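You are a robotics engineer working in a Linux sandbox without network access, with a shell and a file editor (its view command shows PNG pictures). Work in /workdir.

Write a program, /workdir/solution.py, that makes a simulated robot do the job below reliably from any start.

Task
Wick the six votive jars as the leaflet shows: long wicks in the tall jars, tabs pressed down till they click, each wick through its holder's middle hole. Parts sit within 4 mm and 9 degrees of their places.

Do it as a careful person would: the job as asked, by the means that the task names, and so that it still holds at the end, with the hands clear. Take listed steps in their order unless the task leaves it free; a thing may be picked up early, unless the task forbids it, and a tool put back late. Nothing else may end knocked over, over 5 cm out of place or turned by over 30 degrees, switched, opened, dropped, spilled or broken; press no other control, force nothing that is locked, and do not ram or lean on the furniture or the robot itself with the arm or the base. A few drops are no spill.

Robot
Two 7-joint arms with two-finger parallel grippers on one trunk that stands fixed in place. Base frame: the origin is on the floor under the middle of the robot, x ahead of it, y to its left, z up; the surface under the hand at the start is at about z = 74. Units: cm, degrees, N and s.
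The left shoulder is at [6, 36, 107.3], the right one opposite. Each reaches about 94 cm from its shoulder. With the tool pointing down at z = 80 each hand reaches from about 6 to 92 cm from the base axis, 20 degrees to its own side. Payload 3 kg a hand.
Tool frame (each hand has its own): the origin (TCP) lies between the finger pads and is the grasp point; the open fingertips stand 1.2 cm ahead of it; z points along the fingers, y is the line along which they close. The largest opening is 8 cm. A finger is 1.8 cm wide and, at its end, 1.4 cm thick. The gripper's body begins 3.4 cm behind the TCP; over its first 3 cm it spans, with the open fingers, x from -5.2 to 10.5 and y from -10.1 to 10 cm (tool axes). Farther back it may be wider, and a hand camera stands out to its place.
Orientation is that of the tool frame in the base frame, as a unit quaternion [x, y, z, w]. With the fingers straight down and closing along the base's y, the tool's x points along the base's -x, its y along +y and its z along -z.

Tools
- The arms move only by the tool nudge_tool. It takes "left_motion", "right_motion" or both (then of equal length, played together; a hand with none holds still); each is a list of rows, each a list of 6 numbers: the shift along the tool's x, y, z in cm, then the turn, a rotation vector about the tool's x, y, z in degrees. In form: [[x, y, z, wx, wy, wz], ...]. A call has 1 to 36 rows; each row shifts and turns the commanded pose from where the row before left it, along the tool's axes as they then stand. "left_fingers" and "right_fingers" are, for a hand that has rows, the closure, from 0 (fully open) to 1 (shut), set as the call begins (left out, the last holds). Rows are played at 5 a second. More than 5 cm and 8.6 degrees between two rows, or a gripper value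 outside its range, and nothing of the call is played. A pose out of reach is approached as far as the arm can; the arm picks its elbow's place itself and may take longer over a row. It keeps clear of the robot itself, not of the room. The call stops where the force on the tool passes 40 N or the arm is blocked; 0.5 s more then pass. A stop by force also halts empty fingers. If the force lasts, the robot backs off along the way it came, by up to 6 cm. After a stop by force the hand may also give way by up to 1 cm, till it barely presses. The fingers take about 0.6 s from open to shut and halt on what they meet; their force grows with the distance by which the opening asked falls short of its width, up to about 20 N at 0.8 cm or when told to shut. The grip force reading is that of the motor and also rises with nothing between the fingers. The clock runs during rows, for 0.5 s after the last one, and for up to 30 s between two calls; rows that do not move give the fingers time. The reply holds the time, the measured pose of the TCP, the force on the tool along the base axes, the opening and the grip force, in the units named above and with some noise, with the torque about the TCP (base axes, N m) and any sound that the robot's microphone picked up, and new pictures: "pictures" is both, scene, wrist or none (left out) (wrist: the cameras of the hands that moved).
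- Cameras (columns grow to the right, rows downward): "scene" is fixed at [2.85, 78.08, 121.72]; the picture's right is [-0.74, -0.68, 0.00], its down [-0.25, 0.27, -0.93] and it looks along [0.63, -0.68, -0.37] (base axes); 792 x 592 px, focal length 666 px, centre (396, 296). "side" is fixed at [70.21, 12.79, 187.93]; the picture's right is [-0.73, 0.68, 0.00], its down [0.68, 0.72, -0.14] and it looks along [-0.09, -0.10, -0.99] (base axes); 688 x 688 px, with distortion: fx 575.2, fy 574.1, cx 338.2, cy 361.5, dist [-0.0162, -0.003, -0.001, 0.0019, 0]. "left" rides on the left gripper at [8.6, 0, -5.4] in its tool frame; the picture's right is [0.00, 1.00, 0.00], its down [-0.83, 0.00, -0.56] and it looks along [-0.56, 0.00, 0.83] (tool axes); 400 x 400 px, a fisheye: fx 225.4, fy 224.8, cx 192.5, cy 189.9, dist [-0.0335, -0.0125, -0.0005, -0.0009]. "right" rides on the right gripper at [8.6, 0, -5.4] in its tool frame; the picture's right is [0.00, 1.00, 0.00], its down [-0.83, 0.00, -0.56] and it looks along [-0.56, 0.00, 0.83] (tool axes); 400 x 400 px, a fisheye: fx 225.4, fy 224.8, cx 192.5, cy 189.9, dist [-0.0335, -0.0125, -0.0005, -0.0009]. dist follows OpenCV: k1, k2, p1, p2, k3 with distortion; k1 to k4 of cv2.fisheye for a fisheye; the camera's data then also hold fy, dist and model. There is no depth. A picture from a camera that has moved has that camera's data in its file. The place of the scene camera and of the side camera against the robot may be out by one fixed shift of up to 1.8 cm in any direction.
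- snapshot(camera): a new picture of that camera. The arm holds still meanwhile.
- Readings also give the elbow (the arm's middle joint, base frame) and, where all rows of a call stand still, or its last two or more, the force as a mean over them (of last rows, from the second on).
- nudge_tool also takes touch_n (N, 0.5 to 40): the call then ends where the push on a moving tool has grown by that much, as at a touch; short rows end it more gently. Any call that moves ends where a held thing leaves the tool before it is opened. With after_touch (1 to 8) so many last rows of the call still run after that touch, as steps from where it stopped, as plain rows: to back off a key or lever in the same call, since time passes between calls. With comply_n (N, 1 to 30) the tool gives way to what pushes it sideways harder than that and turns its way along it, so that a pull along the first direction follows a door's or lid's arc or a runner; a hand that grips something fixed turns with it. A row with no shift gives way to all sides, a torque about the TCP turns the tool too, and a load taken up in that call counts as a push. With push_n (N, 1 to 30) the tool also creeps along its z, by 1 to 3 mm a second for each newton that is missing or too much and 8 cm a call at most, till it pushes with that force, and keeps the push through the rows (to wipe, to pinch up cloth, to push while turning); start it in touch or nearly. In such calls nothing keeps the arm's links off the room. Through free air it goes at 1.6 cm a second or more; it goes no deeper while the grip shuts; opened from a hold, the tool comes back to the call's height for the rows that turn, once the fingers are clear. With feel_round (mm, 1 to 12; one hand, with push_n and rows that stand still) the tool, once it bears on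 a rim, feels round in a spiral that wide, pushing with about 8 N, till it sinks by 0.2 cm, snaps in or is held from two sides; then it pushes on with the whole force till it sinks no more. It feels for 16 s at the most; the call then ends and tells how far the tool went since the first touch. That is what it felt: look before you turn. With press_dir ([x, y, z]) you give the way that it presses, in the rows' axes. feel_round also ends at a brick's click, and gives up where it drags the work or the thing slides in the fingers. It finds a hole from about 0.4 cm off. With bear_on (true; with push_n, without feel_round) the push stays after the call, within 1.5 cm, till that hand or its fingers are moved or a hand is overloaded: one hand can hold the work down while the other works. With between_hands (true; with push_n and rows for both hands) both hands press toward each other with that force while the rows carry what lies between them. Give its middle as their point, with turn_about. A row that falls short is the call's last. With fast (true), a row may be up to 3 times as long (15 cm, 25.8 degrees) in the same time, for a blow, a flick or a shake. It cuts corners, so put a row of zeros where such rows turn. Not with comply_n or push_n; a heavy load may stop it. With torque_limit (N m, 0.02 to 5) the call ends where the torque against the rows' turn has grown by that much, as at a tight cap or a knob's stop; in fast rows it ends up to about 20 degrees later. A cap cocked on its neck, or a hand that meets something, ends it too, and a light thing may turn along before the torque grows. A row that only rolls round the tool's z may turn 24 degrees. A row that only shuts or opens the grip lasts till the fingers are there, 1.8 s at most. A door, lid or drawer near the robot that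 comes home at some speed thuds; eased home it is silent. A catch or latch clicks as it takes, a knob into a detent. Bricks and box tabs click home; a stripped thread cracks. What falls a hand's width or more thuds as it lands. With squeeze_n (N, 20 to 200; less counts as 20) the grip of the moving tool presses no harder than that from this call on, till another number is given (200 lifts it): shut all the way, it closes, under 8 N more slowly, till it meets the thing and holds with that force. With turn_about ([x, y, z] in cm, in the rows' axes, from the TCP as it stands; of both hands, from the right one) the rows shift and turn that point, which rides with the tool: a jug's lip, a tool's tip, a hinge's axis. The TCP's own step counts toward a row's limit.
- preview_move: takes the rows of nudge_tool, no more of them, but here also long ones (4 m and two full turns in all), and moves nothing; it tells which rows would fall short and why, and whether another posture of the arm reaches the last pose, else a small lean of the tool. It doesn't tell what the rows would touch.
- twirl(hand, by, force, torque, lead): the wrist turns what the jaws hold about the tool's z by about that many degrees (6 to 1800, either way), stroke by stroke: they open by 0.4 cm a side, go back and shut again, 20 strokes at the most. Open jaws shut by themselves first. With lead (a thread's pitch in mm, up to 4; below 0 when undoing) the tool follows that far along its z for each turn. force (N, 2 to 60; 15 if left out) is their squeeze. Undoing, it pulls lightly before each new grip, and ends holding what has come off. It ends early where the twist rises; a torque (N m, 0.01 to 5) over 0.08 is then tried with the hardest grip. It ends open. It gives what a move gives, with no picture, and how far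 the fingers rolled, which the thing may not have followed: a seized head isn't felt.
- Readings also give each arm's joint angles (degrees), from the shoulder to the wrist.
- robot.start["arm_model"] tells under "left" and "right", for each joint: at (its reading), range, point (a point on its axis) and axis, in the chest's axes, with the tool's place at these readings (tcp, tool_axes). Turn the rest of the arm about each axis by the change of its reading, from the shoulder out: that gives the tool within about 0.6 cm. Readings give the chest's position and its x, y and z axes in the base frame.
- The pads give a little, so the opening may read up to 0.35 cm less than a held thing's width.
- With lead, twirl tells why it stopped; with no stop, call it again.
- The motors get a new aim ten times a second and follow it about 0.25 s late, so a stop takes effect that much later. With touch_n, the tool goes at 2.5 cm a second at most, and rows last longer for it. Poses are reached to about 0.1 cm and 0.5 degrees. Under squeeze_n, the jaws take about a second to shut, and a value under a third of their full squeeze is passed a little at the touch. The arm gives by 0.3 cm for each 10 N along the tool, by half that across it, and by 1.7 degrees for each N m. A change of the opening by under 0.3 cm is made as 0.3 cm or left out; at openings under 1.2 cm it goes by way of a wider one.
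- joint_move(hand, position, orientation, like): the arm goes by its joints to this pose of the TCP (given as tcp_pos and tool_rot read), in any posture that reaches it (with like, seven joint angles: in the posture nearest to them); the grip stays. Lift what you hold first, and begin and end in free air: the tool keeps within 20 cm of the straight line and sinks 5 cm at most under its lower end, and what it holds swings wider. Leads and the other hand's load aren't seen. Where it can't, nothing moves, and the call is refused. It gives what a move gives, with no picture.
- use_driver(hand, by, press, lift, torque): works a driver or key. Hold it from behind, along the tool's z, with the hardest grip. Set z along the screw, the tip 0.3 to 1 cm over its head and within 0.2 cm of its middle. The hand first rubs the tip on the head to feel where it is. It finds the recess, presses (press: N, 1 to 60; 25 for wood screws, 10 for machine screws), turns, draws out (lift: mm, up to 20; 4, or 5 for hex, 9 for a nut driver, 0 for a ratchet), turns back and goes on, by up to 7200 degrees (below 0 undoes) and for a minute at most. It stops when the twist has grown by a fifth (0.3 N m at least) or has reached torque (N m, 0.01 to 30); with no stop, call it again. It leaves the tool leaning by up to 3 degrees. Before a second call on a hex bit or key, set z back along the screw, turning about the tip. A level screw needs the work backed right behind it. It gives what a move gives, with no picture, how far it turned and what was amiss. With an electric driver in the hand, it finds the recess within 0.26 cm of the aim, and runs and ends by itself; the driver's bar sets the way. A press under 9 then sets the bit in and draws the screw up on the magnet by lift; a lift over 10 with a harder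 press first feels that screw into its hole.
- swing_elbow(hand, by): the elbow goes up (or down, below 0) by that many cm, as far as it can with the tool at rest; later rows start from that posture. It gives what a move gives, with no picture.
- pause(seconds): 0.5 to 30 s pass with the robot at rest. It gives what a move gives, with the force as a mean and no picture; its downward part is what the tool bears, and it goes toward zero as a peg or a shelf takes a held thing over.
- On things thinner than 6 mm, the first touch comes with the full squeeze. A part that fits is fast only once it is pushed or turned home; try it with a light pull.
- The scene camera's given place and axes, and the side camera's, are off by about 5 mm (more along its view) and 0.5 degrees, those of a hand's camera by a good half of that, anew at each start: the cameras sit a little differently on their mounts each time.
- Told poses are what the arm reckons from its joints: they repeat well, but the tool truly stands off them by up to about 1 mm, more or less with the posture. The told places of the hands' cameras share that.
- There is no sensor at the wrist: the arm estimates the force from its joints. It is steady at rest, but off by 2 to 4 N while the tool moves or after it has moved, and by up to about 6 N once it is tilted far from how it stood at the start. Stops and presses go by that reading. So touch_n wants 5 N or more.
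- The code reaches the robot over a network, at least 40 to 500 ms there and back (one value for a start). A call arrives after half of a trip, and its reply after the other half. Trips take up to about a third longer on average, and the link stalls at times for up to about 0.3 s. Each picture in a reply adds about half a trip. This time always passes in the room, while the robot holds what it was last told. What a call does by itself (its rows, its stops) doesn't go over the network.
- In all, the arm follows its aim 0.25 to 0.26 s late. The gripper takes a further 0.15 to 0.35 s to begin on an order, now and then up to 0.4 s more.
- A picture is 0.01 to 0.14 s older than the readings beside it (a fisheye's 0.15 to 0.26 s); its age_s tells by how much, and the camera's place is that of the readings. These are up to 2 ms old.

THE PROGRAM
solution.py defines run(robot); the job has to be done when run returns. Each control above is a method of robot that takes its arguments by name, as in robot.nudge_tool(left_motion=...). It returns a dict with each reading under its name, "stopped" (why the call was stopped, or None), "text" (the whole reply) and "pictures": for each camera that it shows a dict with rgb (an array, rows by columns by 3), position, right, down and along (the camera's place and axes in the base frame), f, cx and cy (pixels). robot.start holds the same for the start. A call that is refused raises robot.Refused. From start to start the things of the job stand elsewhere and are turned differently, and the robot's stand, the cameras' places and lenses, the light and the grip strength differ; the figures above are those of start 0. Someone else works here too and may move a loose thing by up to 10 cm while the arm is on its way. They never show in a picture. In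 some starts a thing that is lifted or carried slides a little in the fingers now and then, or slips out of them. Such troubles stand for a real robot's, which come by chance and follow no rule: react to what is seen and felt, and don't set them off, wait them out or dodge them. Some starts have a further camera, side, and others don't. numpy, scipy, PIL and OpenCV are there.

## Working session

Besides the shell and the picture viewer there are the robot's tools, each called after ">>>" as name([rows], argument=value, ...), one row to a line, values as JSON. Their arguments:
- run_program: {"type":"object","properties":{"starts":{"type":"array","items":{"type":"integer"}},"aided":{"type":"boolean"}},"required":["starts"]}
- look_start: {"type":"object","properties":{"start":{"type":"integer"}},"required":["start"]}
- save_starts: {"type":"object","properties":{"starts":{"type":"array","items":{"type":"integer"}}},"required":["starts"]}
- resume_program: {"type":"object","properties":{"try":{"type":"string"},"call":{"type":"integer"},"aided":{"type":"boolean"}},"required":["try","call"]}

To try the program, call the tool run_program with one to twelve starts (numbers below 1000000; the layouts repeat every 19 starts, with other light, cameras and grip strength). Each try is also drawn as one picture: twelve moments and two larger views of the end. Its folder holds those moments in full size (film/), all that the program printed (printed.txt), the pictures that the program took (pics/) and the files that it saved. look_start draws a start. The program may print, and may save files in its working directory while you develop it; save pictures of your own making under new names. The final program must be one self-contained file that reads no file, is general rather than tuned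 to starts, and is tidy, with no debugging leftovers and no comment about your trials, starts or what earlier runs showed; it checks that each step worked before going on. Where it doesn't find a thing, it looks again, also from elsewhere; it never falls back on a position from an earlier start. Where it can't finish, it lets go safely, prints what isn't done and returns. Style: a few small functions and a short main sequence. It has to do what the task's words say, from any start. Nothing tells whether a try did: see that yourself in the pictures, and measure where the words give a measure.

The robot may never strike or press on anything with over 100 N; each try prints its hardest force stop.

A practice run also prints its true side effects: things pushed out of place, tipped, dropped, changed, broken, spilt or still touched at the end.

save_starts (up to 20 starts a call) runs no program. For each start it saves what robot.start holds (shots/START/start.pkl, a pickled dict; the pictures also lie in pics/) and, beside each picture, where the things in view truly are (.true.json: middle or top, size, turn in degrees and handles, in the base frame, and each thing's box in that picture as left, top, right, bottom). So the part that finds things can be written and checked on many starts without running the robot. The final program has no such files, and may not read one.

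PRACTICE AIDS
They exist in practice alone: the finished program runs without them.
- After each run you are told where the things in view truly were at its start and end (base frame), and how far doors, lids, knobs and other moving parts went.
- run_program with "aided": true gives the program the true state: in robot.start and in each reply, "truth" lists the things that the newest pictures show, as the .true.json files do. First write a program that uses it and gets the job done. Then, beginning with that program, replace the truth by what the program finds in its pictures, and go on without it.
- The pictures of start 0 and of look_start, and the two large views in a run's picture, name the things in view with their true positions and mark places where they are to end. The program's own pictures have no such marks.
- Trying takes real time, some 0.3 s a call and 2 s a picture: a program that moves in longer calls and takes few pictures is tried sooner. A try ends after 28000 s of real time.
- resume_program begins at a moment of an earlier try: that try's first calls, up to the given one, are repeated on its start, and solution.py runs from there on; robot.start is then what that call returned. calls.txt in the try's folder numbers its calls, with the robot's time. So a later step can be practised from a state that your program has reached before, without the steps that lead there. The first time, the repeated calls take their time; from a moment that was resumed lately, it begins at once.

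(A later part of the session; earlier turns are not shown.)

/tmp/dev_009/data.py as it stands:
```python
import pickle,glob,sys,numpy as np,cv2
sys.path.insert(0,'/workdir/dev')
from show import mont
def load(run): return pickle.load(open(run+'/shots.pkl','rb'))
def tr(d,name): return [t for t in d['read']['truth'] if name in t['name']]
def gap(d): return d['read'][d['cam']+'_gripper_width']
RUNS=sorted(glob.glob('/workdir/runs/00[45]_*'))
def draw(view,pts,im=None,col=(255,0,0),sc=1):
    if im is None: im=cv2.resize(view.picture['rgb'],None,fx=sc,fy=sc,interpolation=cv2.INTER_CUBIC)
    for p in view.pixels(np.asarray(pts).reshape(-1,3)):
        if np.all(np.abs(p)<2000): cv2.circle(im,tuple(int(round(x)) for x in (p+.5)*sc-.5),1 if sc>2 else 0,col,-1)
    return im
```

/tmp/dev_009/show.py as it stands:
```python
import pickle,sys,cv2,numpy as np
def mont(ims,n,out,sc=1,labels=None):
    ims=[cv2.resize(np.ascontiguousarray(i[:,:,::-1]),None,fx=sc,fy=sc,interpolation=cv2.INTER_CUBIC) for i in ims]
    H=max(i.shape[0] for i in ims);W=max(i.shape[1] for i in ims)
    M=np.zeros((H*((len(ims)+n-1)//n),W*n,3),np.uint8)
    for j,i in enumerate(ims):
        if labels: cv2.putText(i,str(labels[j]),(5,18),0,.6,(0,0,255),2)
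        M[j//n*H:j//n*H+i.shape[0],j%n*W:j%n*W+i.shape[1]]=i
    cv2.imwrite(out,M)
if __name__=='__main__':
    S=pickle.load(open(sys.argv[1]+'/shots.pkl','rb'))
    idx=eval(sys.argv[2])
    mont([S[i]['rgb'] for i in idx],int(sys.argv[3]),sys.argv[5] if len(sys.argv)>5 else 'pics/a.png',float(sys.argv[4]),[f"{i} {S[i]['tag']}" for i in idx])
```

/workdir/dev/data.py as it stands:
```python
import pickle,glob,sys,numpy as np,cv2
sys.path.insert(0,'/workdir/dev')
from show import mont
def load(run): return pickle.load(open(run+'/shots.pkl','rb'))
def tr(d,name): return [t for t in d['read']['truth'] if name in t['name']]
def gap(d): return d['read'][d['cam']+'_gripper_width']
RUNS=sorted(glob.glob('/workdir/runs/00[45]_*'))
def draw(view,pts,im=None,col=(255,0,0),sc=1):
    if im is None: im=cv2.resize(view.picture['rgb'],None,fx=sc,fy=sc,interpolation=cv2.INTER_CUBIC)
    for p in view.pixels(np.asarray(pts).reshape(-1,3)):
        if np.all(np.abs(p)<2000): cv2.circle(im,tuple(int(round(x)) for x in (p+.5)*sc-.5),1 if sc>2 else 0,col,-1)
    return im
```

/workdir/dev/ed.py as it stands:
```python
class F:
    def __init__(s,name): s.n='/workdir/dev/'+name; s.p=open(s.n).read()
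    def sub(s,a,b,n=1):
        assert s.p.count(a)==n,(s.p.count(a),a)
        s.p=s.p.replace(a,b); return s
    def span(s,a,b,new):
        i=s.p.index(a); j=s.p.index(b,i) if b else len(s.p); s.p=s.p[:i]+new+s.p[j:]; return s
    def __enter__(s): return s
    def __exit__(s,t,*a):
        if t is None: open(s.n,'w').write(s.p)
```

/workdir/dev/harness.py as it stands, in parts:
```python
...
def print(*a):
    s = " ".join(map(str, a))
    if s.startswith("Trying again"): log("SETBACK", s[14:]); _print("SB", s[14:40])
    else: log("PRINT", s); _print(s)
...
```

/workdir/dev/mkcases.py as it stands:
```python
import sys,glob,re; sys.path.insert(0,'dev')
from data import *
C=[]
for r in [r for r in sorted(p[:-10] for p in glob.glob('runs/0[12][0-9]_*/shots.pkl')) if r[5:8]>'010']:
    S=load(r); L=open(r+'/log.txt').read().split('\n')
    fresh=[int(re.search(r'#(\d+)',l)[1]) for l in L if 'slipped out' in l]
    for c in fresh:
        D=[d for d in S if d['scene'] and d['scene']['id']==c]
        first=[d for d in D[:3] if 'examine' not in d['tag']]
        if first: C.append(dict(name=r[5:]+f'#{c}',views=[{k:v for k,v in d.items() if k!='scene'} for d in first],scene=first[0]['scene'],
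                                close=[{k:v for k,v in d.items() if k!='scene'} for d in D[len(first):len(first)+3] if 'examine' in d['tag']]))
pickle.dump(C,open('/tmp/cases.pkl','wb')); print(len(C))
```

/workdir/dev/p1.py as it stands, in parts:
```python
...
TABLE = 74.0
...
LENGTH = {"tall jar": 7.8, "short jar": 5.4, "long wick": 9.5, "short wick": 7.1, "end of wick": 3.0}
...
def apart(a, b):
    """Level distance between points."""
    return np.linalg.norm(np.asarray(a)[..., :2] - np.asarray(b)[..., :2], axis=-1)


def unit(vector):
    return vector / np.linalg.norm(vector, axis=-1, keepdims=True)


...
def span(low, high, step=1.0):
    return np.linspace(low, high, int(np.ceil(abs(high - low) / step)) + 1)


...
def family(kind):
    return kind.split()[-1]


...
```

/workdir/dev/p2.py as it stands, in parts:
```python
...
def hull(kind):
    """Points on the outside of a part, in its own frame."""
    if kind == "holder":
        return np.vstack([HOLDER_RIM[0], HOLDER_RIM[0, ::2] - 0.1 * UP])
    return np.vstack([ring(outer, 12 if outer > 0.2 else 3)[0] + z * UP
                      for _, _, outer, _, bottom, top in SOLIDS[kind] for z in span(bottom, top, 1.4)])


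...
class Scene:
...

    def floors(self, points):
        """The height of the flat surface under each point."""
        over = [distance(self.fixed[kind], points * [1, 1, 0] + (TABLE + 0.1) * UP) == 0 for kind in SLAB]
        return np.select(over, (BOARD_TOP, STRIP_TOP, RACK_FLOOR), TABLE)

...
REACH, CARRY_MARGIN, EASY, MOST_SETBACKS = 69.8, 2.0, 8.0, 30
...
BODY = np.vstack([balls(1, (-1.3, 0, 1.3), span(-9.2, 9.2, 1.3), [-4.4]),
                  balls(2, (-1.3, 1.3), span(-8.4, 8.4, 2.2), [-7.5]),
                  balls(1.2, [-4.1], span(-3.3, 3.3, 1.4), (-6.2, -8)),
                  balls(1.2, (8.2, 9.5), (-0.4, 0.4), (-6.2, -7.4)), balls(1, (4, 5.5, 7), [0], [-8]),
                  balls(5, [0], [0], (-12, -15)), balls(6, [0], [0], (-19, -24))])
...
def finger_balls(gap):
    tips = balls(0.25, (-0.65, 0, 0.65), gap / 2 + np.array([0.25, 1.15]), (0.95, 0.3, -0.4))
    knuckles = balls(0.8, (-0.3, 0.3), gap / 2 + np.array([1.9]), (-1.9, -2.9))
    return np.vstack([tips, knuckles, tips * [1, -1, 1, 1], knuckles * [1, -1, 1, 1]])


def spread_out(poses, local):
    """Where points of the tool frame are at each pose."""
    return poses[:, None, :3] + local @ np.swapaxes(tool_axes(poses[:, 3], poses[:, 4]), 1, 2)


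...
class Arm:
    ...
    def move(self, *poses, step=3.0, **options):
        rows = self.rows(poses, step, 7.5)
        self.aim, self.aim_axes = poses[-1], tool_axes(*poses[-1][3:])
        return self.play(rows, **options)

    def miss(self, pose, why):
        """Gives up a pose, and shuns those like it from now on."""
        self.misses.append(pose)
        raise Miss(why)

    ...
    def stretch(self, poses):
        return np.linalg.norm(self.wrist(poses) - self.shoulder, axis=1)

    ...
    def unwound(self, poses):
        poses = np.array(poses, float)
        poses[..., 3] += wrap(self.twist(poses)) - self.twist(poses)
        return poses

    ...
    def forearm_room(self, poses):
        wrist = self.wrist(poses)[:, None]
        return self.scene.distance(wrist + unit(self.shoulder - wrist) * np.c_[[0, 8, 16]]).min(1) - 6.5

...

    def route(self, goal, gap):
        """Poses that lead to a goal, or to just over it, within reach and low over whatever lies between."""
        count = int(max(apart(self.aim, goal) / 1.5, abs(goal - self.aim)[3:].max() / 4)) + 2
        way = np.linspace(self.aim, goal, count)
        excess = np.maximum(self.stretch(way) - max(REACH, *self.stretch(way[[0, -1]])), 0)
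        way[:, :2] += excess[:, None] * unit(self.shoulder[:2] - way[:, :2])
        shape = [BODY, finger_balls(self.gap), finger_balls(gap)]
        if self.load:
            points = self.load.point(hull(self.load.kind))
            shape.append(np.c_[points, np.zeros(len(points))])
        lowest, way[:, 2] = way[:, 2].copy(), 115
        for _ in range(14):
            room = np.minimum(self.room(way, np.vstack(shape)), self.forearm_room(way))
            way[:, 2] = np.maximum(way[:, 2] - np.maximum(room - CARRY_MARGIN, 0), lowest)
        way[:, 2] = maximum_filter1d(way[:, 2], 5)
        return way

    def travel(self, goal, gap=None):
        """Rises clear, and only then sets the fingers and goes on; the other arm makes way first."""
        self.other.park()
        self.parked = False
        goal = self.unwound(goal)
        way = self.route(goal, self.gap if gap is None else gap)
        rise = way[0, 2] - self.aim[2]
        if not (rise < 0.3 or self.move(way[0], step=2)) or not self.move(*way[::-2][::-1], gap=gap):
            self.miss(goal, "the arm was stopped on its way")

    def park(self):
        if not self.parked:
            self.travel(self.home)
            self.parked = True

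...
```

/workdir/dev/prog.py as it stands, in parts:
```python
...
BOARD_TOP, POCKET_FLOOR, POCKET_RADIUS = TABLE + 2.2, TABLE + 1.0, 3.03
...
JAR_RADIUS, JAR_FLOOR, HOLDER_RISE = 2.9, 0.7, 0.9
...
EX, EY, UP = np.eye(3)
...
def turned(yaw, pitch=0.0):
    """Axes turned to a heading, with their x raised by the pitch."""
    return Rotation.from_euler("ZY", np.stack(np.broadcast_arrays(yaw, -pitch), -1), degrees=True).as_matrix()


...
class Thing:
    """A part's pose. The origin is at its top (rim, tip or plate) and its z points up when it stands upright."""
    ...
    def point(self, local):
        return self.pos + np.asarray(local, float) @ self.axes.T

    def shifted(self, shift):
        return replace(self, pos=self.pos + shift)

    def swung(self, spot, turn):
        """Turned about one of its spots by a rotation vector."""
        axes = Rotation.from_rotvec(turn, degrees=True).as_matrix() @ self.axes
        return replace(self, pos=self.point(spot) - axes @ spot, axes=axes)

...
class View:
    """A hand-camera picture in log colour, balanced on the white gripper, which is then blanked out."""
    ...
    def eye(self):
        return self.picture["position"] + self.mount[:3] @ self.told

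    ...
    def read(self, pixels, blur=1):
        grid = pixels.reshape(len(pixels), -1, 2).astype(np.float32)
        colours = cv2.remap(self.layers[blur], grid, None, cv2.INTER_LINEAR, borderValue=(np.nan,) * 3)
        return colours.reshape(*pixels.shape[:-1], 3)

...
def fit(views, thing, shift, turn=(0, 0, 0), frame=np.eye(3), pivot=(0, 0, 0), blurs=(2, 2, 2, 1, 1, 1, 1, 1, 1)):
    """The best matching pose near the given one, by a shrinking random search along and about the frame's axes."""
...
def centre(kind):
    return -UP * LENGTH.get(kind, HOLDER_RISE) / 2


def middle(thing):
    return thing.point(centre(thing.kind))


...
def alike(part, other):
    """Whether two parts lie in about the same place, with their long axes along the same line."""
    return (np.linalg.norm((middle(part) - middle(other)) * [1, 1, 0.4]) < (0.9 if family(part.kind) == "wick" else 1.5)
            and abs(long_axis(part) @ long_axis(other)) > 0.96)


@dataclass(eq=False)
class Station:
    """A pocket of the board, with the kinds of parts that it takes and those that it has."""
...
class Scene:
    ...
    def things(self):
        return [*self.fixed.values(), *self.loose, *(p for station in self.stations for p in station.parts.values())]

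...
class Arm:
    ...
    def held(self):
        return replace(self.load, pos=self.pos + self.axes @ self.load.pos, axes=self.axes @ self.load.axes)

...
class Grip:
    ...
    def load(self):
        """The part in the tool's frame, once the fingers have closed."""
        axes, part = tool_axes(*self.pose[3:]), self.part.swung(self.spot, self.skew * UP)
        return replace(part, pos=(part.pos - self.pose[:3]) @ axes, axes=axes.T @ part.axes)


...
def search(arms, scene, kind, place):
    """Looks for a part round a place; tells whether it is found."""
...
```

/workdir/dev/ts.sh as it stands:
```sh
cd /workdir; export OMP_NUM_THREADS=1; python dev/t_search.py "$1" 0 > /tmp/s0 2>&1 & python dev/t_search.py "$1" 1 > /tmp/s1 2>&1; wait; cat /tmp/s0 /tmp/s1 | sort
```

```bash
cd /workdir && cat > dev/t_jarload.py <<'EOF'
import sys,json,time,re; sys.path.insert(0,'/workdir/dev')
from data import *
from prog import *
np.set_printoptions(precision=2,suppress=True)
# cases: seat_jar views with the load as taken
import os
if not os.path.exists('/tmp/jl.pkl'):
    C=[]
    for r in sorted(p[:-10] for p in glob.glob('runs/0[12][0-9]_*/shots.pkl')):
        if r[5:8]<'012': continue
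        S=load(r); L=open(r+'/log.txt').read().split('\n'); spot=None
        for i,l in enumerate(L):
            m=re.search(r'PICK \w+ <(\w+ jar).*> \(0, 0, (-[\d.]+)\)',l)
            if m: kind,spot=m[1],float(m[2])
            m=re.search(r'shot (\d+) .*(seat_jar|set_down)$',l)
            if m:
                k=re.search(r'load <(\w+ jar) \[([^\]]*)\] y\S+ l(\d+)',L[i+1])
                d=S[int(m[1])]
                if k and int(k[3])<3 and d['read'].get('truth'):
                    mid=np.array(k[2].split(),float); t=min([t for t in d['read']['truth'] if 'jar' in t['name']],key=lambda t:np.linalg.norm(t['centre']-mid))
                    C.append(dict(name=r[5:]+':'+m[1],view={a:b for a,b in d.items() if a not in('scene','read')},kind=k[1],mid=mid,spot=spot,true=np.array(t['centre']),tilt=t['tilt']))
    pickle.dump(C,open('/tmp/jl.pkl','wb'))
C=pickle.load(open('/tmp/jl.pkl','rb'))
def new(view,held,frame,spot):
    guesses=[held.swung(spot,a*frame[:,1]).shifted(-s*UP) for a in range(-36,37,12) for s in (0,1)]
    return max((fit([view],g,(0.3,0.05,0.3),(0,4,0),frame,spot) for g in guesses),key=lambda p:p.score)
def old(view,held,frame,spot): return fit([view],held,(0.3,0.05,0.3),(0,3,0),frame,spot)
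if __name__=='__main__':
  print(len(C)); R=[]
  for c in C[int(sys.argv[1])::2]:
    d=c['view']; v=View(d,d['mount'],d['gap']); held=Thing(c['kind'],c['mid']-centre(c['kind']),np.eye(3)); F=turned(d['aim'][3]); spot=(0,0,c['spot'])
    t=time.time(); u=fit([v],held,(0.03,0.03,0.03),blurs=(1,1)); o=old(v,held,F,spot); n=new(v,held,F,spot); t=time.time()-t
    e=[np.linalg.norm(middle(p)-c['true']) for p in (held,o,n)]; R.append(n.score-u.score)
    if e[0]>0.3 or c['tilt']>3 or n.score>u.score+0.09: print(c['name'],c['kind'],f"tilt{c['tilt']} u{u.score:.2f} e{e[0]:.2f} | old {o.score:.2f} e{e[1]:.2f} l{o.lean:.0f} | new {n.score:.2f} e{e[2]:.2f} l{n.lean:.0f} shift{np.linalg.norm(n.point(spot)-held.point(spot)):.1f}",flush=True)
  print(t,np.percentile(R,[50,90,99]))
EOF
export OMP_NUM_THREADS=1; python -c "
import sys; sys.path.insert(0,'dev'); import t_jarload as t; print(len(t.C))"; (timeout 500 python dev/t_jarload.py 0 > /tmp/s0 2>&1 & timeout 500 python dev/t_jarload.py 1 > /tmp/s1 2>&1; wait); cat /tmp/s0 /tmp/s1
```

```text
525
525
012_start29:34 tall jar tilt0 u0.30 e0.02 | old 0.40 e0.42 l2 | new 0.39 e0.81 l1 shift0.7
012_start33:30 tall jar tilt0 u0.24 e0.12 | old 0.37 e0.62 l0 | new 0.37 e0.62 l0 shift0.5
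012_start37:27 tall jar tilt1 u0.36 e0.19 | old 0.41 e0.26 l1 | new 0.54 e0.33 l10 shift0.5
012_start40:46 short jar tilt0 u0.46 e0.10 | old 0.59 e0.27 l0 | new 0.59 e0.28 l0 shift0.3
013_start42:31 tall jar tilt0 u0.45 e0.06 | old 0.54 e0.82 l4 | new 0.54 e0.82 l4 shift0.7
013_start47:36 short jar tilt0 u0.45 e0.16 | old 0.55 e0.07 l2 | new 0.55 e0.07 l2 shift0.2
014_start54:33 short jar tilt0 u0.43 e0.23 | old 0.52 e0.22 l1 | new 0.54 e0.34 l0 shift0.2
014_start56:27 tall jar tilt0 u0.35 e0.31 | old 0.40 e0.16 l1 | new 0.60 e0.44 l10 shift0.4
014_start56:45 short jar tilt0 u0.46 e0.12 | old 0.58 e0.28 l3 | new 0.58 e0.30 l3 shift0.3
014_start57:43 short jar tilt0 u0.43 e0.09 | old 0.54 e0.87 l7 | new 0.54 e0.80 l8 shift0.8
015_start50:36 short jar tilt0 u0.49 e0.04 | old 0.60 e0.48 l3 | new 0.60 e0.31 l2 shift0.2
015_start56:24 tall jar tilt0 u0.36 e0.13 | old 0.46 e0.50 l3 | new 0.46 e0.49 l3 shift0.2
015_start66:36 short jar tilt0 u0.38 e0.21 | old 0.56 e0.39 l5 | new 0.56 e0.40 l5 shift0.4
016_start66:36 short jar tilt0 u0.42 e0.21 | old 0.55 e0.15 l4 | new 0.55 e0.16 l1 shift0.2
016_start69:25 tall jar tilt0 u0.39 e0.20 | old 0.49 e0.29 l1 | new 0.50 e0.18 l3 shift0.2
018_start95:30 short jar tilt0 u0.44 e0.14 | old 0.57 e0.32 l0 | new 0.57 e0.31 l0 shift0.2
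018_start95:41 short jar tilt0 u0.45 e0.11 | old 0.55 e0.53 l1 | new 0.55 e0.54 l1 shift0.5
019_start91:24 tall jar tilt0 u0.33 e0.05 | old 0.43 e0.64 l3 | new 0.43 e0.89 l5 shift0.6
019_start94:48 tall jar tilt6 u0.33 e0.37 | old 0.44 e0.51 l8 | new 0.44 e0.56 l9 shift0.3
0.3240084648132324 [0.02 0.07 0.15]
525
012_start37:24 tall jar tilt0 u0.34 e0.15 | old 0.43 e0.10 l2 | new 0.43 e0.29 l2 shift0.3
012_start38:57 short jar tilt0 u0.46 e0.18 | old 0.46 e0.23 l3 | new 0.55 e1.19 l15 shift1.2
013_start43:27 tall jar tilt0 u0.24 e0.09 | old 0.34 e0.52 l0 | new 0.40 e1.41 l24 shift1.0
014_start51:37 short jar tilt0 u0.57 e0.41 | old 0.63 e0.13 l0 | new 0.64 e0.13 l0 shift0.4
014_start56:36 short jar tilt0 u0.01 e11.12 | old 0.02 e11.13 l0 | new 0.04 e11.16 l39 shift0.1
014_start58:27 tall jar tilt0 u0.12 e0.11 | old 0.23 e0.44 l1 | new 0.23 e0.33 l0 shift0.4
014_start60:27 tall jar tilt0 u0.06 e0.29 | old 0.12 e1.15 l2 | new 0.32 e0.76 l37 shift1.0
015_start56:27 tall jar tilt0 u0.36 e0.30 | old 0.41 e0.11 l2 | new 0.60 e0.47 l10 shift0.4
015_start62:27 tall jar tilt0 u0.18 e0.15 | old 0.30 e0.33 l1 | new 0.30 e0.34 l1 shift0.3
015_start66:21 tall jar tilt1 u0.40 e0.17 | old 0.52 e0.55 l2 | new 0.52 e0.59 l2 shift0.3
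015_start66:27 tall jar tilt0 u0.29 e0.18 | old 0.38 e0.13 l0 | new 0.38 e0.23 l1 shift0.4
016_start56:27 tall jar tilt0 u0.29 e0.35 | old 0.59 e0.43 l9 | new 0.60 e0.43 l9 shift0.3
016_start69:28 tall jar tilt1 u0.07 e0.41 | old 0.50 e0.04 l1 | new 0.50 e0.04 l1 shift0.4
018_start91:22 tall jar tilt1 u0.28 e0.63 | old 0.43 e0.46 l2 | new 0.43 e0.47 l2 shift0.3
018_start94:27 tall jar tilt0 u0.39 e0.40 | old 0.38 e0.22 l1 | new 0.52 e0.81 l22 shift0.2
018_start96:40 short jar tilt0 u0.49 e0.10 | old 0.50 e0.12 l1 | new 0.60 e1.02 l12 shift1.1
019_start94:31 tall jar tilt0 u0.19 e0.05 | old 0.29 e0.36 l3 | new 0.29 e0.36 l3 shift0.2
019_start94:47 tall jar tilt4 u0.19 e0.31 | old 0.30 e0.45 l5 | new 0.30 e1.00 l12 shift0.6
019_start94:54 tall jar tilt0 u0.15 e0.03 | old 0.28 e0.59 l2 | new 0.27 e1.31 l9 shift0.9
019_start96:38 short jar tilt0 u0.49 e0.12 | old 0.49 e0.09 l0 | new 0.59 e0.97 l13 shift0.9
020_start13:21 tall jar tilt0 u0.39 e0.04 | old 0.47 e0.20 l1 | new 0.50 e1.53 l26 shift1.0
022_start98:34 tall jar tilt1 u0.05 e0.11 | old 0.13 e0.54 l1 | new 0.27 e1.95 l38 shift0.7
0.28723859786987305 [0.03 0.07 0.25]
```

```bash
cd /workdir && python - <<'EOF'
import glob,re,numpy as np
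R=[]
for f in sorted(glob.glob('runs/0[012][0-9]_*/log.txt')):
    if f[5:8]<'009': continue
    L=open(f).read().split('\n'); ins=False; last=None
    for l in L:
        if re.search(r'shot .*seat_jar$',l): ins=True
        m=re.search(r'lower left (\S+)',l)
        if ins and m:
            R.append(float(m[1])); ins=False
            if R[-1]>0.3: print(f[5:-8],l[:170])
print(len(R),np.percentile(R,[1,50,95,99]))
EOF
```

```text
009_start11  274.7 #124    lower left 0.81 [ 0.8 -0.6 -2. ] <short jar [53.9  20.27 78.51] y-31 l0 s0.75 | err [-0.    0.07  0.01] tilt1>
009_start4  146.7 #56    lower left 0.81 [-1.4 -0.6 -1.3] <tall jar [65.6  -0.25 79.71] y-30 l0 s0.78 | err [-0.1   0.15  0.01]>
009_start8  267.2 #121    lower left 0.78 [-0.5  0.9  0.9] <short jar [50.22 11.59 78.48] y-45 l0 s0.74 | err [-0.08  0.09 -0.02]>
009_start8  311.3 #140    lower left 0.72 [-0.3  1.9 -0.1] <short jar [50.43 21.54 78.42] y-45 l0 s0.73 | err [-0.07  0.04  0.02]>
009_start8  412.3 #174    lower left 2.19 [-0.7  6.2  2.9] <short jar [50.55 21.85 79.89] y-45 l1 s0.69 | err [-0.05 -0.05 -0.01] tilt1>
009_start9  142.5 #59    lower left 0.86 [ 0.   1.5 -0.8] <tall jar [49.61 15.56 79.76] y-45 l0 s0.75 | err [-0.19  0.06 -0.04]>
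009_start9  218.2 #112    lower left 0.89 [ 0.1  0.7 -1.8] <short jar [46.67 25.13 78.59] y-45 l0 s0.77 | err [-0.13  0.03 -0.01]>
009_start9  272.0 #147    lower left 0.84 [-0.2  1.7 -2.1] <short jar [65.78 30.97 78.54] y-60 l0 s0.78 | err [-0.12  0.07  0.04]>
010_start12  304.4 #144    lower left 0.7 [-0.2 -0.2 -1.4] <short jar [62.43 30.89 78.4 ] y15 l0 s0.73 | err [-0.07  0.09 -0.  ]>
010_start14  169.0 #67    lower left 0.86 [ 0.4 -0.9 -1. ] <tall jar [46.54 13.25 79.76] y-45 l0 s0.78 | err [-0.06  0.05 -0.04]>
010_start18  370.1 #176    lower left 0.74 [-0.2  1.  -1.2] <short jar [72.65 31.85 78.44] y15 l0 s0.74 | err [ 0.05 -0.05  0.04]>
010_start5  233.2 #110    lower left 0.86 [ 0.9  1.5 -1.5] <short jar [45.33 21.72 78.56] y-60 l0 s0.72 | err [ 0.03 -0.18  0.06]>
011_start20  158.0 #61    lower left 0.86 [-0.6  1.2 -3.3] <tall jar [38.89 17.45 79.76] y-45 l0 s0.76 | err [ 0.09 -0.05 -0.04]>
011_start20  184.7 #79    lower left 0.97 [ 0.2  0.7 -2.6] <tall jar [48.83 18.43 79.87] y-45 l1 s0.79 | err [ 0.03  0.03 -0.03]>
011_start20  212.0 #97    lower left 0.76 [-1.8  0.3 -0.7] <tall jar [58.82 19.69 79.66] y-45 l1 s0.77 | err [ 0.02 -0.01 -0.04] tilt1>
011_start24  354.0 #113    lower left 0.86 [ 1.6 -1.1 -1.3] <tall jar [43.06 11.9  79.76] y-31 l1 s0.75 | err [-0.04  0.1  -0.04]>
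011_start24  857.6 #256    lower left 1.43 [ 0.2 -2.3  1.3] <tall jar [52.75  8.86 80.33] y-60 l1 s0.36 | err [-0.85  0.46  0.33] tilt8>
011_start24  864.0 #263    lower left 1.23 [ 0.7 -0.9  1.1] <tall jar [52.81  8.68 80.13] y-60 l1 s0.37 | err [-0.59  0.28  0.13] tilt6>
011_start24  908.4 #293    lower left 0.76 [ 1.8 -0.7 -2.2] <tall jar [52.77  8.74 79.66] y-30 l0 s0.75 | err [-0.03  0.04 -0.04]>
011_start24 1561.8 #472    lower left 0.74 [-0.6 -1.9  2. ] <tall jar [62.65  7.04 79.64] y-60 l0 s0.74 | err [-0.05  0.04 -0.06]>
011_start27  397.9 #153    lower left 0.82 [-1.8 -0.5 -0.3] <short jar [50.21 11.59 78.52] y-45 l0 s0.75 | err [-0.19  0.09  0.02]>
012_start29  510.6 #188    lower left 0.85 [-0.7 -1.1 -0.3] <short jar [62.22 21.82 78.55] y-45 l0 s0.77 | err [ 0.02  0.02 -0.05]>
012_start33  272.9 #135    lower left 0.8 [-1.6  1.8  0.3] <short jar [46.68 23.43 78.5 ] y-60 l0 s0.74 | err [ 0.08 -0.07  0.  ] tilt1>
012_start35  166.3 #60    lower left 0.93 [ 0.5  1.9 -2. ] <tall jar [38.77 12.52 79.83] y-30 l0 s0.73 | err [-0.03  0.02  0.03] tilt1>
012_start35  347.9 #146    lower left 0.87 [ 1.7  1.6 -1.3] <short jar [58.44 23.52 78.57] y-75 l0 s0.75 | err [-0.06  0.02 -0.03]>
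012_start36  292.1 #151    lower left 0.81 [ 0.7  1.2 -0.6] <short jar [54.19 27.33 78.51] y-30 l0 s0.73 | err [-0.01  0.03  0.01]>
012_start38  209.8 #81    lower left 0.82 [ 0.8 -0.2 -1.2] <tall jar [51.76  0.89 79.72] y-15 l0 s0.77 | err [-0.14 -0.01  0.02]>
012_start39  160.5 #61    lower left 0.87 [ 0.3 -0.6 -0.9] <tall jar [38.66 17.6  79.77] y-45 l0 s0.78 | err [-0.14  0.1  -0.03]>
012_start40  333.5 #132    lower left 0.8 [ 0.3 -1.4 -0.1] <tall jar [54.66 34.11 79.7 ] y-45 l0 s0.77 | err [ 0.06  0.01 -0.  ]>
013_start42  245.1 #93    lower left 0.78 [-0.6  0.7 -1.1] <tall jar [68.82  9.4  79.68] y-30 l0 s0.73 | err [ 0.02  0.   -0.02] tilt1>
013_start43  253.6 #110    lower left 0.85 [-1.   1.1 -1.6] <short jar [64.79 17.33 78.55] y30 l0 s0.75 | err [-0.01  0.03  0.05]>
013_start47  162.2 #62    lower left 0.77 [ 0.4  0.  -1.2] <tall jar [49.57 15.6  79.67] y-45 l0 s0.74 | err [-0.03  0.1  -0.03]>
013_start51  176.7 #79    lower left 0.9 [ 0.8  0.5 -1.1] <tall jar [79.1  17.56 79.8 ] y-30 l0 s0.76 | err [-0.1   0.06 -0.  ]>
013_start51  250.4 #136    lower left 0.81 [0.5 1.9 0.3] <short jar [78.05 27.65 78.51] y-75 l0 s0.75 | err [-0.05  0.15  0.01]>
013_start51  275.1 #154    lower left 0.93 [ 0.8  0.7 -1.5] <short jar [68.03 26.43 78.63] y-75 l1 s0.76 | err [-0.17  0.13  0.03] tilt1>
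013_start53  259.0 #112    lower left 0.85 [ 1.9 -0.1 -0.3] <short jar [64.28  6.75 78.55] y-45 l0 s0.74 | err [-0.02  0.05  0.05]>
014_start50  157.0 #61    lower left 0.78 [ 1.8 -0.8 -1.4] <tall jar [53.34 20.08 79.68] y-15 l0 s0.65 | err [-0.16  0.08 -0.02]>
014_start51  157.2 #62    lower left 0.92 [ 1.1  0.5 -1.8] <tall jar [59.24 15.25 79.82] y-15 l0 s0.78 | err [-0.06  0.05  0.02]>
014_start51  182.2 #80    lower left 0.93 [ 0.5 -0.6 -2.1] <tall jar [79.07 17.53 79.83] y-30 l0 s0.76 | err [-0.13  0.03  0.03]>
014_start51  207.1 #98    lower left 0.74 [ 0.2 -0.5 -2.4] <tall jar [69.18 16.5  79.64] y-30 l0 s0.73 | err [-0.12  0.   -0.06]>
014_start51  230.4 #116    lower left 0.87 [ 0.7  0.9 -2.6] <short jar [58.11 25.3  78.57] y-45 l0 s0.77 | err [-0.09  0.1  -0.03]>
014_start51  255.8 #135    lower left 0.78 [ 0.1  0.4 -2.9] <short jar [78.05 27.47 78.48] y30 l0 s0.75 | err [-0.05 -0.03 -0.02]>
014_start51  280.7 #152    lower left 1.04 [ 0.   0.  -0.5] <short jar [68.   26.53 78.74] y-75 l0 s0.76 | err [-0.3   0.33  0.04]>
014_start54  159.1 #61    lower left 0.87 [-0.5 -1.3 -2. ] <tall jar [38.82 12.69 79.77] y-30 l1 s0.74 | err [-0.18  0.09  0.07] tilt1>
014_start54  232.2 #111    lower left 0.78 [ 0.9 -1.9 -1.3] <short jar [38.25 22.74 78.48] y-46 l0 s0.74 | err [-0.15  0.14 -0.02]>
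014_start54  258.2 #129    lower left 0.89 [ 2.4  1.  -0.9] <short jar [58.29 23.63 78.59] y-75 l0 s0.74 | err [-0.21  0.13 -0.01]>
014_start56  379.7 #179    lower left 1.02 [ 1.1 -0.1  0.1] <short jar [72.38 32.04 78.72] y-60 l0 s0.56 | err [ 0.18 -0.36 -0.08] tilt4>
014_start59  331.5 #142    lower left 0.79 [-0.6  1.  -2.5] <short jar [44.93 32.65 78.49] y-30 l0 s0.75 | err [-0.07  0.05 -0.01]>
014_start60  186.8 #78    lower left 0.89 [ 0.9 -0.4 -1.1] <tall jar [68.11 18.88 79.79] y-30 l0 s0.76 | err [-0.09 -0.02 -0.01]>
015_start51  154.5 #62    lower left 0.86 [ 0.2  0.6 -3.2] <tall jar [59.19 15.32 79.76] y-15 l0 s0.78 | err [-0.11  0.02 -0.04]>
015_start51  178.8 #80    lower left 0.83 [ 2.6  0.4 -2.2] <tall jar [79.08 17.6  79.73] y-30 l1 s0.75 | err [-0.12  0.1   0.03] tilt1>
015_start51  204.7 #98    lower left 0.8 [ 1.2  1.7 -1.9] <tall jar [69.09 16.48 79.7 ] y-30 l1 s0.73 | err [-0.21  0.08  0.  ] tilt1>
015_start61  155.5 #59    lower left 0.9 [-1.4  0.  -2.4] <tall jar [65.26 -0.39 79.8 ] y-30 l0 s0.79 | err [-0.14  0.01 -0.  ]>
015_start61  206.3 #94    lower left 0.79 [-1.2 -0.5  0.6] <tall jar [71.94 18.58 79.69] y-30 l0 s0.78 | err [-0.16 -0.02 -0.01]>
015_start64  255.3 #127    lower left 0.82 [ 1.7  0.5 -2.4] <short jar [59.77 16.52 78.52] y14 l0 s0.75 | err [0.07 0.02 0.02]>
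015_start65  270.9 #145    lower left 0.82 [-0.4  2.1  0.3] <short jar [51.1  31.48 78.52] y-30 l0 s0.74 | err [-0.   -0.02  0.02]>
015_start66  171.6 #62    lower left 0.82 [ 0.3  0.6 -1.4] <tall jar [49.42 15.59 79.72] y-45 l0 s0.74 | err [-0.18  0.09  0.02] tilt1>
015_start66  288.9 #130    lower left 0.92 [-0.1  1.4  1.3] <short jar [56.05 28.03 78.62] y-60 l0 s0.75 | err [-0.15  0.13 -0.08]>
015_start66  320.4 #148    lower left 0.32 [-0.5 -0.3  0.5] <short jar [65.8  31.   78.02] y-60 l0 s0.54 | err [-0.1  -0.    0.22] tilt2>
016_start64  218.2 #94    lower left 0.77 [-1.6  1.3 -2.3] <tall jar [47.86  8.89 79.67] y-15 l0 s0.71 | err [-0.14  0.09 -0.03]>
016_start64  241.7 #112    lower left 0.91 [ 0.   0.7 -2.6] <short jar [69.54 14.33 78.61] y30 l0 s0.75 | err [0.04 0.03 0.01]>
016_start65  269.8 #143    lower left 0.85 [-1.   0.2 -0.3] <short jar [51.12 31.51 78.55] y-30 l0 s0.74 | err [0.02 0.01 0.05]>
016_start66  177.6 #62    lower left 0.91 [ 0.7  0.7 -0.4] <tall jar [49.45 15.5  79.81] y-45 l0 s0.74 | err [-0.15  0.1   0.01]>
016_start66  207.4 #80    lower left 0.83 [-0.4 -0.1 -1. ] <tall jar [59.09 18.51 79.73] y-15 l0 s0.66 | err [-0.11  0.11  0.03]>
016_start66  264.8 #115    lower left 0.85 [-0.3  0.2  0.9] <short jar [46.58 25.22 78.55] y-45 l0 s0.76 | err [-0.12  0.12  0.05]>
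016_start68  304.9 #127    lower left 0.81 [-1.  -0.7 -0.1] <short jar [53.18 10.06 78.51] y-45 l0 s0.74 | err [-0.02  0.06  0.01]>
016_start68  363.9 #162    lower left 0.86 [-0.6 -0.3  0. ] <short jar [54.7  29.97 78.56] y-30 l0 s0.74 | err [-0.1  -0.03  0.06]>
016_start69  260.8 #114    lower left 0.99 [ 0.8 -0.7  1.7] <short jar [52.53 30.08 78.69] y-60 l0 s0.77 | err [ 0.13 -0.22 -0.01]>
018_start86  350.3 #142    lower left 0.88 [ 1.   1.2 -0.3] <short jar [51.98 22.35 78.58] y-45 l0 s0.75 | err [-0.12 -0.05 -0.02]>
018_start86  398.4 #175    lower left 0.81 [ 1.5 -0.3  0. ] <short jar [62.01 21.68 78.51] y-75 l0 s0.75 | err [-0.09 -0.02  0.01]>
018_start91  160.9 #61    lower left 1.43 [-0.5 -0.6  1.4] <tall jar [74.22  6.56 80.33] y-30 l0 s0.40 | err [-0.58  0.06  0.23] tilt1>
018_start94  184.1 #62    lower left 0.85 [ 1.1  0.4 -2.6] <tall jar [53.06 20.95 79.75] y-30 l0 s0.73 | err [ 0.06 -0.05  0.05]>
018_start94  254.0 #97    lower left 0.89 [ 0.6 -1.   0.1] <tall jar [72.79 21.96 79.79] y-45 l0 s0.61 | err [-0.31  0.16 -0.01]>
018_start94  411.2 #159    lower left 0.86 [ 1.3 -0.7 -1.9] <short jar [72.6  31.85 78.56] y15 l0 s0.72 | err [-0.    0.05  0.06]>
018_start96  170.7 #61    lower left 0.96 [-0.2 -0.5  1.9] <tall jar [38.71 17.43 79.86] y-45 l0 s0.76 | err [-0.09  0.03 -0.04]>
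018_start96  288.6 #111    lower left 0.8 [-1.8 -0.2  0. ] <tall jar [48.76 18.64 79.7 ] y-45 l0 s0.75 | err [-0.14  0.04  0.  ]>
019_start94  531.4 #177    lower left 0.44 [-0.2 -0.6  1.6] <tall jar [60.07 44.   78.34] y-30 l0 s0.54 | err [-0.13 -0.3   0.34] tilt3>
019_start94  583.5 #201    lower left 1.06 [ 0.5 -0.5 -0.6] <tall jar [61.05 11.53 79.96] y-15 l0 s0.75 | err [ 0.05  0.03 -0.04]>
019_start96  175.6 #61    lower left 0.82 [-0.4  0.4 -0.8] <tall jar [38.79 17.53 79.72] y-45 l0 s0.76 | err [-0.01  0.03  0.02]>
019_start96  388.6 #155    lower left 0.87 [-1.8  1.   0. ] <short jar [47.77 28.41 78.57] y30 l0 s0.78 | err [-0.03  0.01 -0.03]>
020_start30  272.9 #111    lower left 0.85 [ 1.8  1.2 -0.9] <short jar [53.11 10.01 78.55] y-45 l0 s0.74 | err [0.01 0.01 0.05]>
020_start31  177.0 #79    lower left 0.84 [0.5 0.  0. ] <tall jar [63.23 20.78 79.74] y-30 l0 s0.50 | err [-0.17 -0.22  0.04] tilt1>
726 [-0.05    0.01    0.8575  0.985 ]
```

```bash
cd /workdir/dev && cp p1.py p2.py p3.py bak/ && python - <<'EOF'
from ed import F
import glob
def which(s): return [n for n in ('p1.py','p2.py','p3.py') if s in open(n).read()][0]
with F(which('def route(self')) as f:
    f.span('    def route(self, goal, gap):','    def park(self):','''    def route(self, goal, gap):
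        """Poses that lead to a goal, or to just over it, within reach and clear of whatever may stand between."""
        count = 2 * int(max(apart(self.aim, goal) / 3, abs(goal - self.aim)[3:].max() / 8)) + 3
        way = np.linspace(self.aim, goal, count)
        excess = np.maximum(self.stretch(way) - max(REACH, *self.stretch(way[[0, -1]])), 0)
        way[:, :2] += excess[:, None] * unit(self.shoulder[:2] - way[:, :2])
        shape = np.vstack([BODY, finger_balls(self.gap), finger_balls(gap)])
        if self.load:
            points = self.load.point(hull(self.load.kind))
            shape = np.vstack([shape, np.c_[points, np.zeros(len(points))]])
        lowest, way[:, 2] = way[:, 2].copy(), 115
        for _ in range(14):
            room = np.minimum(self.room(way, shape), self.forearm_room(way))
            way[:, 2] = np.maximum(way[:, 2] - np.maximum(room - CARRY_MARGIN, 0), lowest)
        way[:, 2] = maximum_filter1d(way[:, 2], 5)
        way, end = way[::2], way[-1].copy()
        if apart(self.aim, goal) > 4:
            underside = (spread_out(way, shape[:, :3])[..., 2] - shape[:, 3]).min(1)
            way[:, 2] += np.maximum(self.scene.skyline() + CARRY_MARGIN - underside, 0)
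        return [*way, end]

    def travel(self, goal, gap=None):
        """Rises clear, and only then sets the fingers and goes on; the other arm makes way first."""
        self.other.park()
        self.parked = False
        goal = self.unwound(goal)
        start, *way = self.route(goal, self.gap if gap is None else gap)
        if not (start[2] < self.aim[2] + 0.3 or self.move(start, step=2)) or not self.move(*way, gap=gap):
            self.miss(goal, "the arm was stopped on its way")

''')
with F(which('def floors(self')) as f:
    f.sub('''    def floors(self, points):''','''    def skyline(self):
        """The height that clears the loose jars wherever they stand, since they may be moved unseen."""
        return TABLE + max((LENGTH[part.kind] for part in self.loose if family(part.kind) == "jar"), default=0)

    def floors(self, points):''')
EOF
grep -n "def is_free" -A6 p*.py | head -20; grep -n "def allowance" -A6 p[123].py
```

```text
p2.py:175:    def is_free(self, part):
p2.py-176-        """Whether a part could lie there, and is neither one of those known nor the leaflet's edge."""
p2.py-177-        known = any(alike(part, other) for other in self.things() if family(other.kind) == family(part.kind))
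p2.py-178-        on_leaflet = distance(self.fixed["leaflet"], part.point(hull(part.kind))).mean() < 1.2
p2.py-179-        return not known and not on_leaflet and self.bears(part) and not self.cuts(part)
p2.py-180-
p2.py-181-    def inland(self):
--
prog.py:647:    def is_free(self, part):
prog.py-648-        """Whether a part could lie there, and is neither one of those known nor the leaflet's edge."""
prog.py-649-        known = any(alike(part, other) for other in self.things() if family(other.kind) == family(part.kind))
prog.py-650-        on_leaflet = distance(self.fixed["leaflet"], part.point(hull(part.kind))).mean() < 1.2
prog.py-651-        return not known and not on_leaflet and self.bears(part) and not self.cuts(part)
prog.py-652-
prog.py-653-    def inland(self):
p3.py:156:def allowance(part):
p3.py-157-    """Makes up for how little a holder stands out on a jar, and a tall jar on the board."""
p3.py-158-    on_jar = part.kind == "holder" and part.pos[2] > POCKET_FLOOR + LENGTH["short jar"] - 0.5
p3.py-159-    on_board = part.kind == "tall jar" and part.pos[2] > POCKET_FLOOR + LENGTH["tall jar"] - 0.5
p3.py-160-    return 0.2 * (on_jar and part.lean < 6) + 0.15 * (on_board and part.lean < 30)
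p3.py-161-
p3.py-162-
```

```bash
cd /workdir/dev && python - <<'EOF'
from ed import F
with F('p2.py') as f:
    f.sub('''        known = any(alike(part, other) for other in self.things() if family(other.kind) == family(part.kind))
''','''        known = any(alike(part, other) or jars_overlap(part, other)
                    for other in self.things() if family(other.kind) == family(part.kind))
''')
    f.sub('''@dataclass(eq=False)
class Station:''','''def jars_overlap(part, other):
    return family(part.kind) == "jar" and np.linalg.norm(middle(part) - middle(other)) < 1.7 * JAR_RADIUS


@dataclass(eq=False)
class Station:''')
with F('p3.py') as f:
    f.sub('''    on_board = part.kind == "tall jar" and part.pos[2] > POCKET_FLOOR + LENGTH["tall jar"] - 0.5
    return 0.2 * (on_jar and part.lean < 6) + 0.15 * (on_board and part.lean < 30)
''','''    on_board = part.kind == "tall jar" and -1 < middle(part)[2] - (BOARD_TOP + JAR_RADIUS) < 2
    return 0.2 * (on_jar and part.lean < 6) + on_board * (0.15 if part.lean < 30 else 0.08)
''')
EOF
cd .. && cat dev/p1.py dev/p2.py dev/p3.py > dev/prog.py && python dev/t_98.py && python dev/mkcases.py && timeout 550 bash dev/ts.sh "tall jar"
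```

```text
10.85883116722107
[68.91 28.49 78.47] y-169 l75 s0.43
[71.95 32.49 79.1 ] y57 l90 s0.37
[66.49 20.4  85.45] y-108 l99 s0.29
[66.14 16.5  85.63] y-116 l84 s0.28
true [68.6 28.6 78.7] y180 l76 s0.00 -> [68.95 28.52 78.47] y-170 l74 s0.35 True True False
true [68.6 28.6 78.7] y180 l76 s0.00 -> [68.63 28.48 78.65] y-169 l72 s0.36 True False True
true [68.6 28.6 78.7] y-165 l76 s0.00 -> [68.51 28.44 78.73] y-170 l70 s0.34 True False True
true [68.6 28.6 78.7] y-165 l76 s0.00 -> [68.6  28.46 78.65] y-168 l73 s0.36 True False True
true [68.6 28.6 78.7] y-150 l76 s0.00 -> [68.53 28.46 78.68] y-170 l71 s0.34 True False True
true [68.6 28.6 78.7] y-150 l76 s0.00 -> [68.6  28.52 78.67] y-168 l72 s0.36 True False True
173
19#72    (76.9, 90) 10+17s s0.44 l90 e0.3/-0.0 | s0.30 l90 e5.5/2.2 ==> s0.47 l90 e0.2/-0.0 | s0.32 l87 e4.4/1.5
25#105   (77.9, 0) 10+17s s0.62 l0 e0.3/0.0 | s0.31 l81 e15.0/0.9 ==> s0.70 l0 e0.1/0.0 | s0.34 l67 e15.9/0.5
26#58    (77.9, 0) 8+15s s0.64 l0 e0.2/0.0 | s0.32 l111 e15.9/1.3 ==> s0.73 l0 e0.2/0.0 | s0.33 l48 e16.6/1.9
27#93    (77.9, 0) 10+14s s0.60 l18 e1.2/0.6 | s0.32 l14 e13.8/0.3 ==> s0.69 l0 e0.2/0.0 | s0.34 l157 e14.6/0.9
28#91    (78.7, 25) 10+15s s0.72 l24 e0.1/-0.1 | s0.37 l37 e3.6/0.2 ==> s0.79 l24 e0.1/0.1 | s0.41 l13 e2.7/-0.4
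29#91    (77.9, 0) 9+15s s0.59 l0 e0.1/0.0 | s0.30 l25 e6.4/0.8 ==> s0.71 l0 e0.1/0.0 | s0.30 l24 e6.1/0.6
30#88    (77.9, 0) 9+14s s0.65 l0 e0.1/0.0 | s0.26 l23 e6.3/0.8 ==> s0.72 l0 e0.0/0.0 | s0.25 l11 e6.1/0.5
32#56    (80.1, 0) 9+15s s0.56 l0 e0.2/0.0 | s0.32 l20 e9.1/1.0 ==> s0.67 l0 e0.0/0.0 | s0.39 l177 e8.2/-0.3
38#55    (77.9, 0) 11+16s s0.60 l0 e0.2/0.0 | s0.33 l101 e12.6/1.3 ==> s0.71 l0 e0.2/0.0 | s0.39 l52 e13.5/1.3
40#55    (78.7, 27) 11+15s s0.71 l24 e0.3/-0.2 | s0.44 l35 e3.5/0.0 ==> s0.80 l27 e0.2/0.1 | s0.44 l23 e3.0/0.2
46#73    (77.9, 0) 10+15s s0.61 l0 e0.1/0.0 | s0.35 l55 e13.2/1.1 ==> s0.68 l0 e0.1/0.0 | s0.38 l146 e13.0/0.5
52#63    (77.9, 0) 10+17s s0.62 l0 e0.1/0.0 | s0.33 l94 e17.4/0.5 ==> s0.70 l0 e0.0/0.0 | s0.33 l99 e17.2/0.2
72#73    (77.9, 0) 9+14s s0.62 l0 e0.2/0.0 | s0.27 l49 e3.9/-0.6 ==> s0.72 l0 e0.1/0.0 | s0.36 l148 e1.8/0.7
86#92    (78.9, 0) 9+15s s0.62 l0 e0.2/0.0 | s0.35 l82 e17.1/-0.3 ==> s0.43 l0 e0.4/0.0 | s0.25 l103 e16.9/-0.7
88#76    (78.9, 0) 11+15s s0.56 l0 e0.1/0.0 | s0.34 l67 e17.1/-0.2 ==> s0.64 l0 e0.1/0.0 | s0.44 l131 e17.1/-0.1
90#89    (76.9, 90) 9+15s s0.41 l90 e0.0/-0.0 | s0.27 l45 e26.2/2.0 ==> s0.45 l90 e0.1/-0.0 | s0.25 l23 e26.2/2.0
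93#109   (78.9, 0) 10+11s s0.52 l0 e0.1/0.0 | s0.34 l90 e3.8/0.2 ==> 
94#106   (76.9, 90) 9+15s s0.37 l90 e0.2/-0.0 | s0.32 l90 e2.3/-0.0 ==> s0.46 l90 e0.2/-0.0 | s0.33 l41 e2.4/0.3
94#58    (79.6, 21) 10+15s s0.45 l19 e0.4/-0.3 | s0.39 l106 e3.4/0.4 ==> s0.49 l22 e0.1/0.0
96#80    (78.9, 0) 9+15s s0.63 l0 e0.2/0.0 | s0.34 l116 e4.0/0.2 ==> s0.69 l0 e0.2/0.0 | s0.39 l50 e2.8/0.7
```

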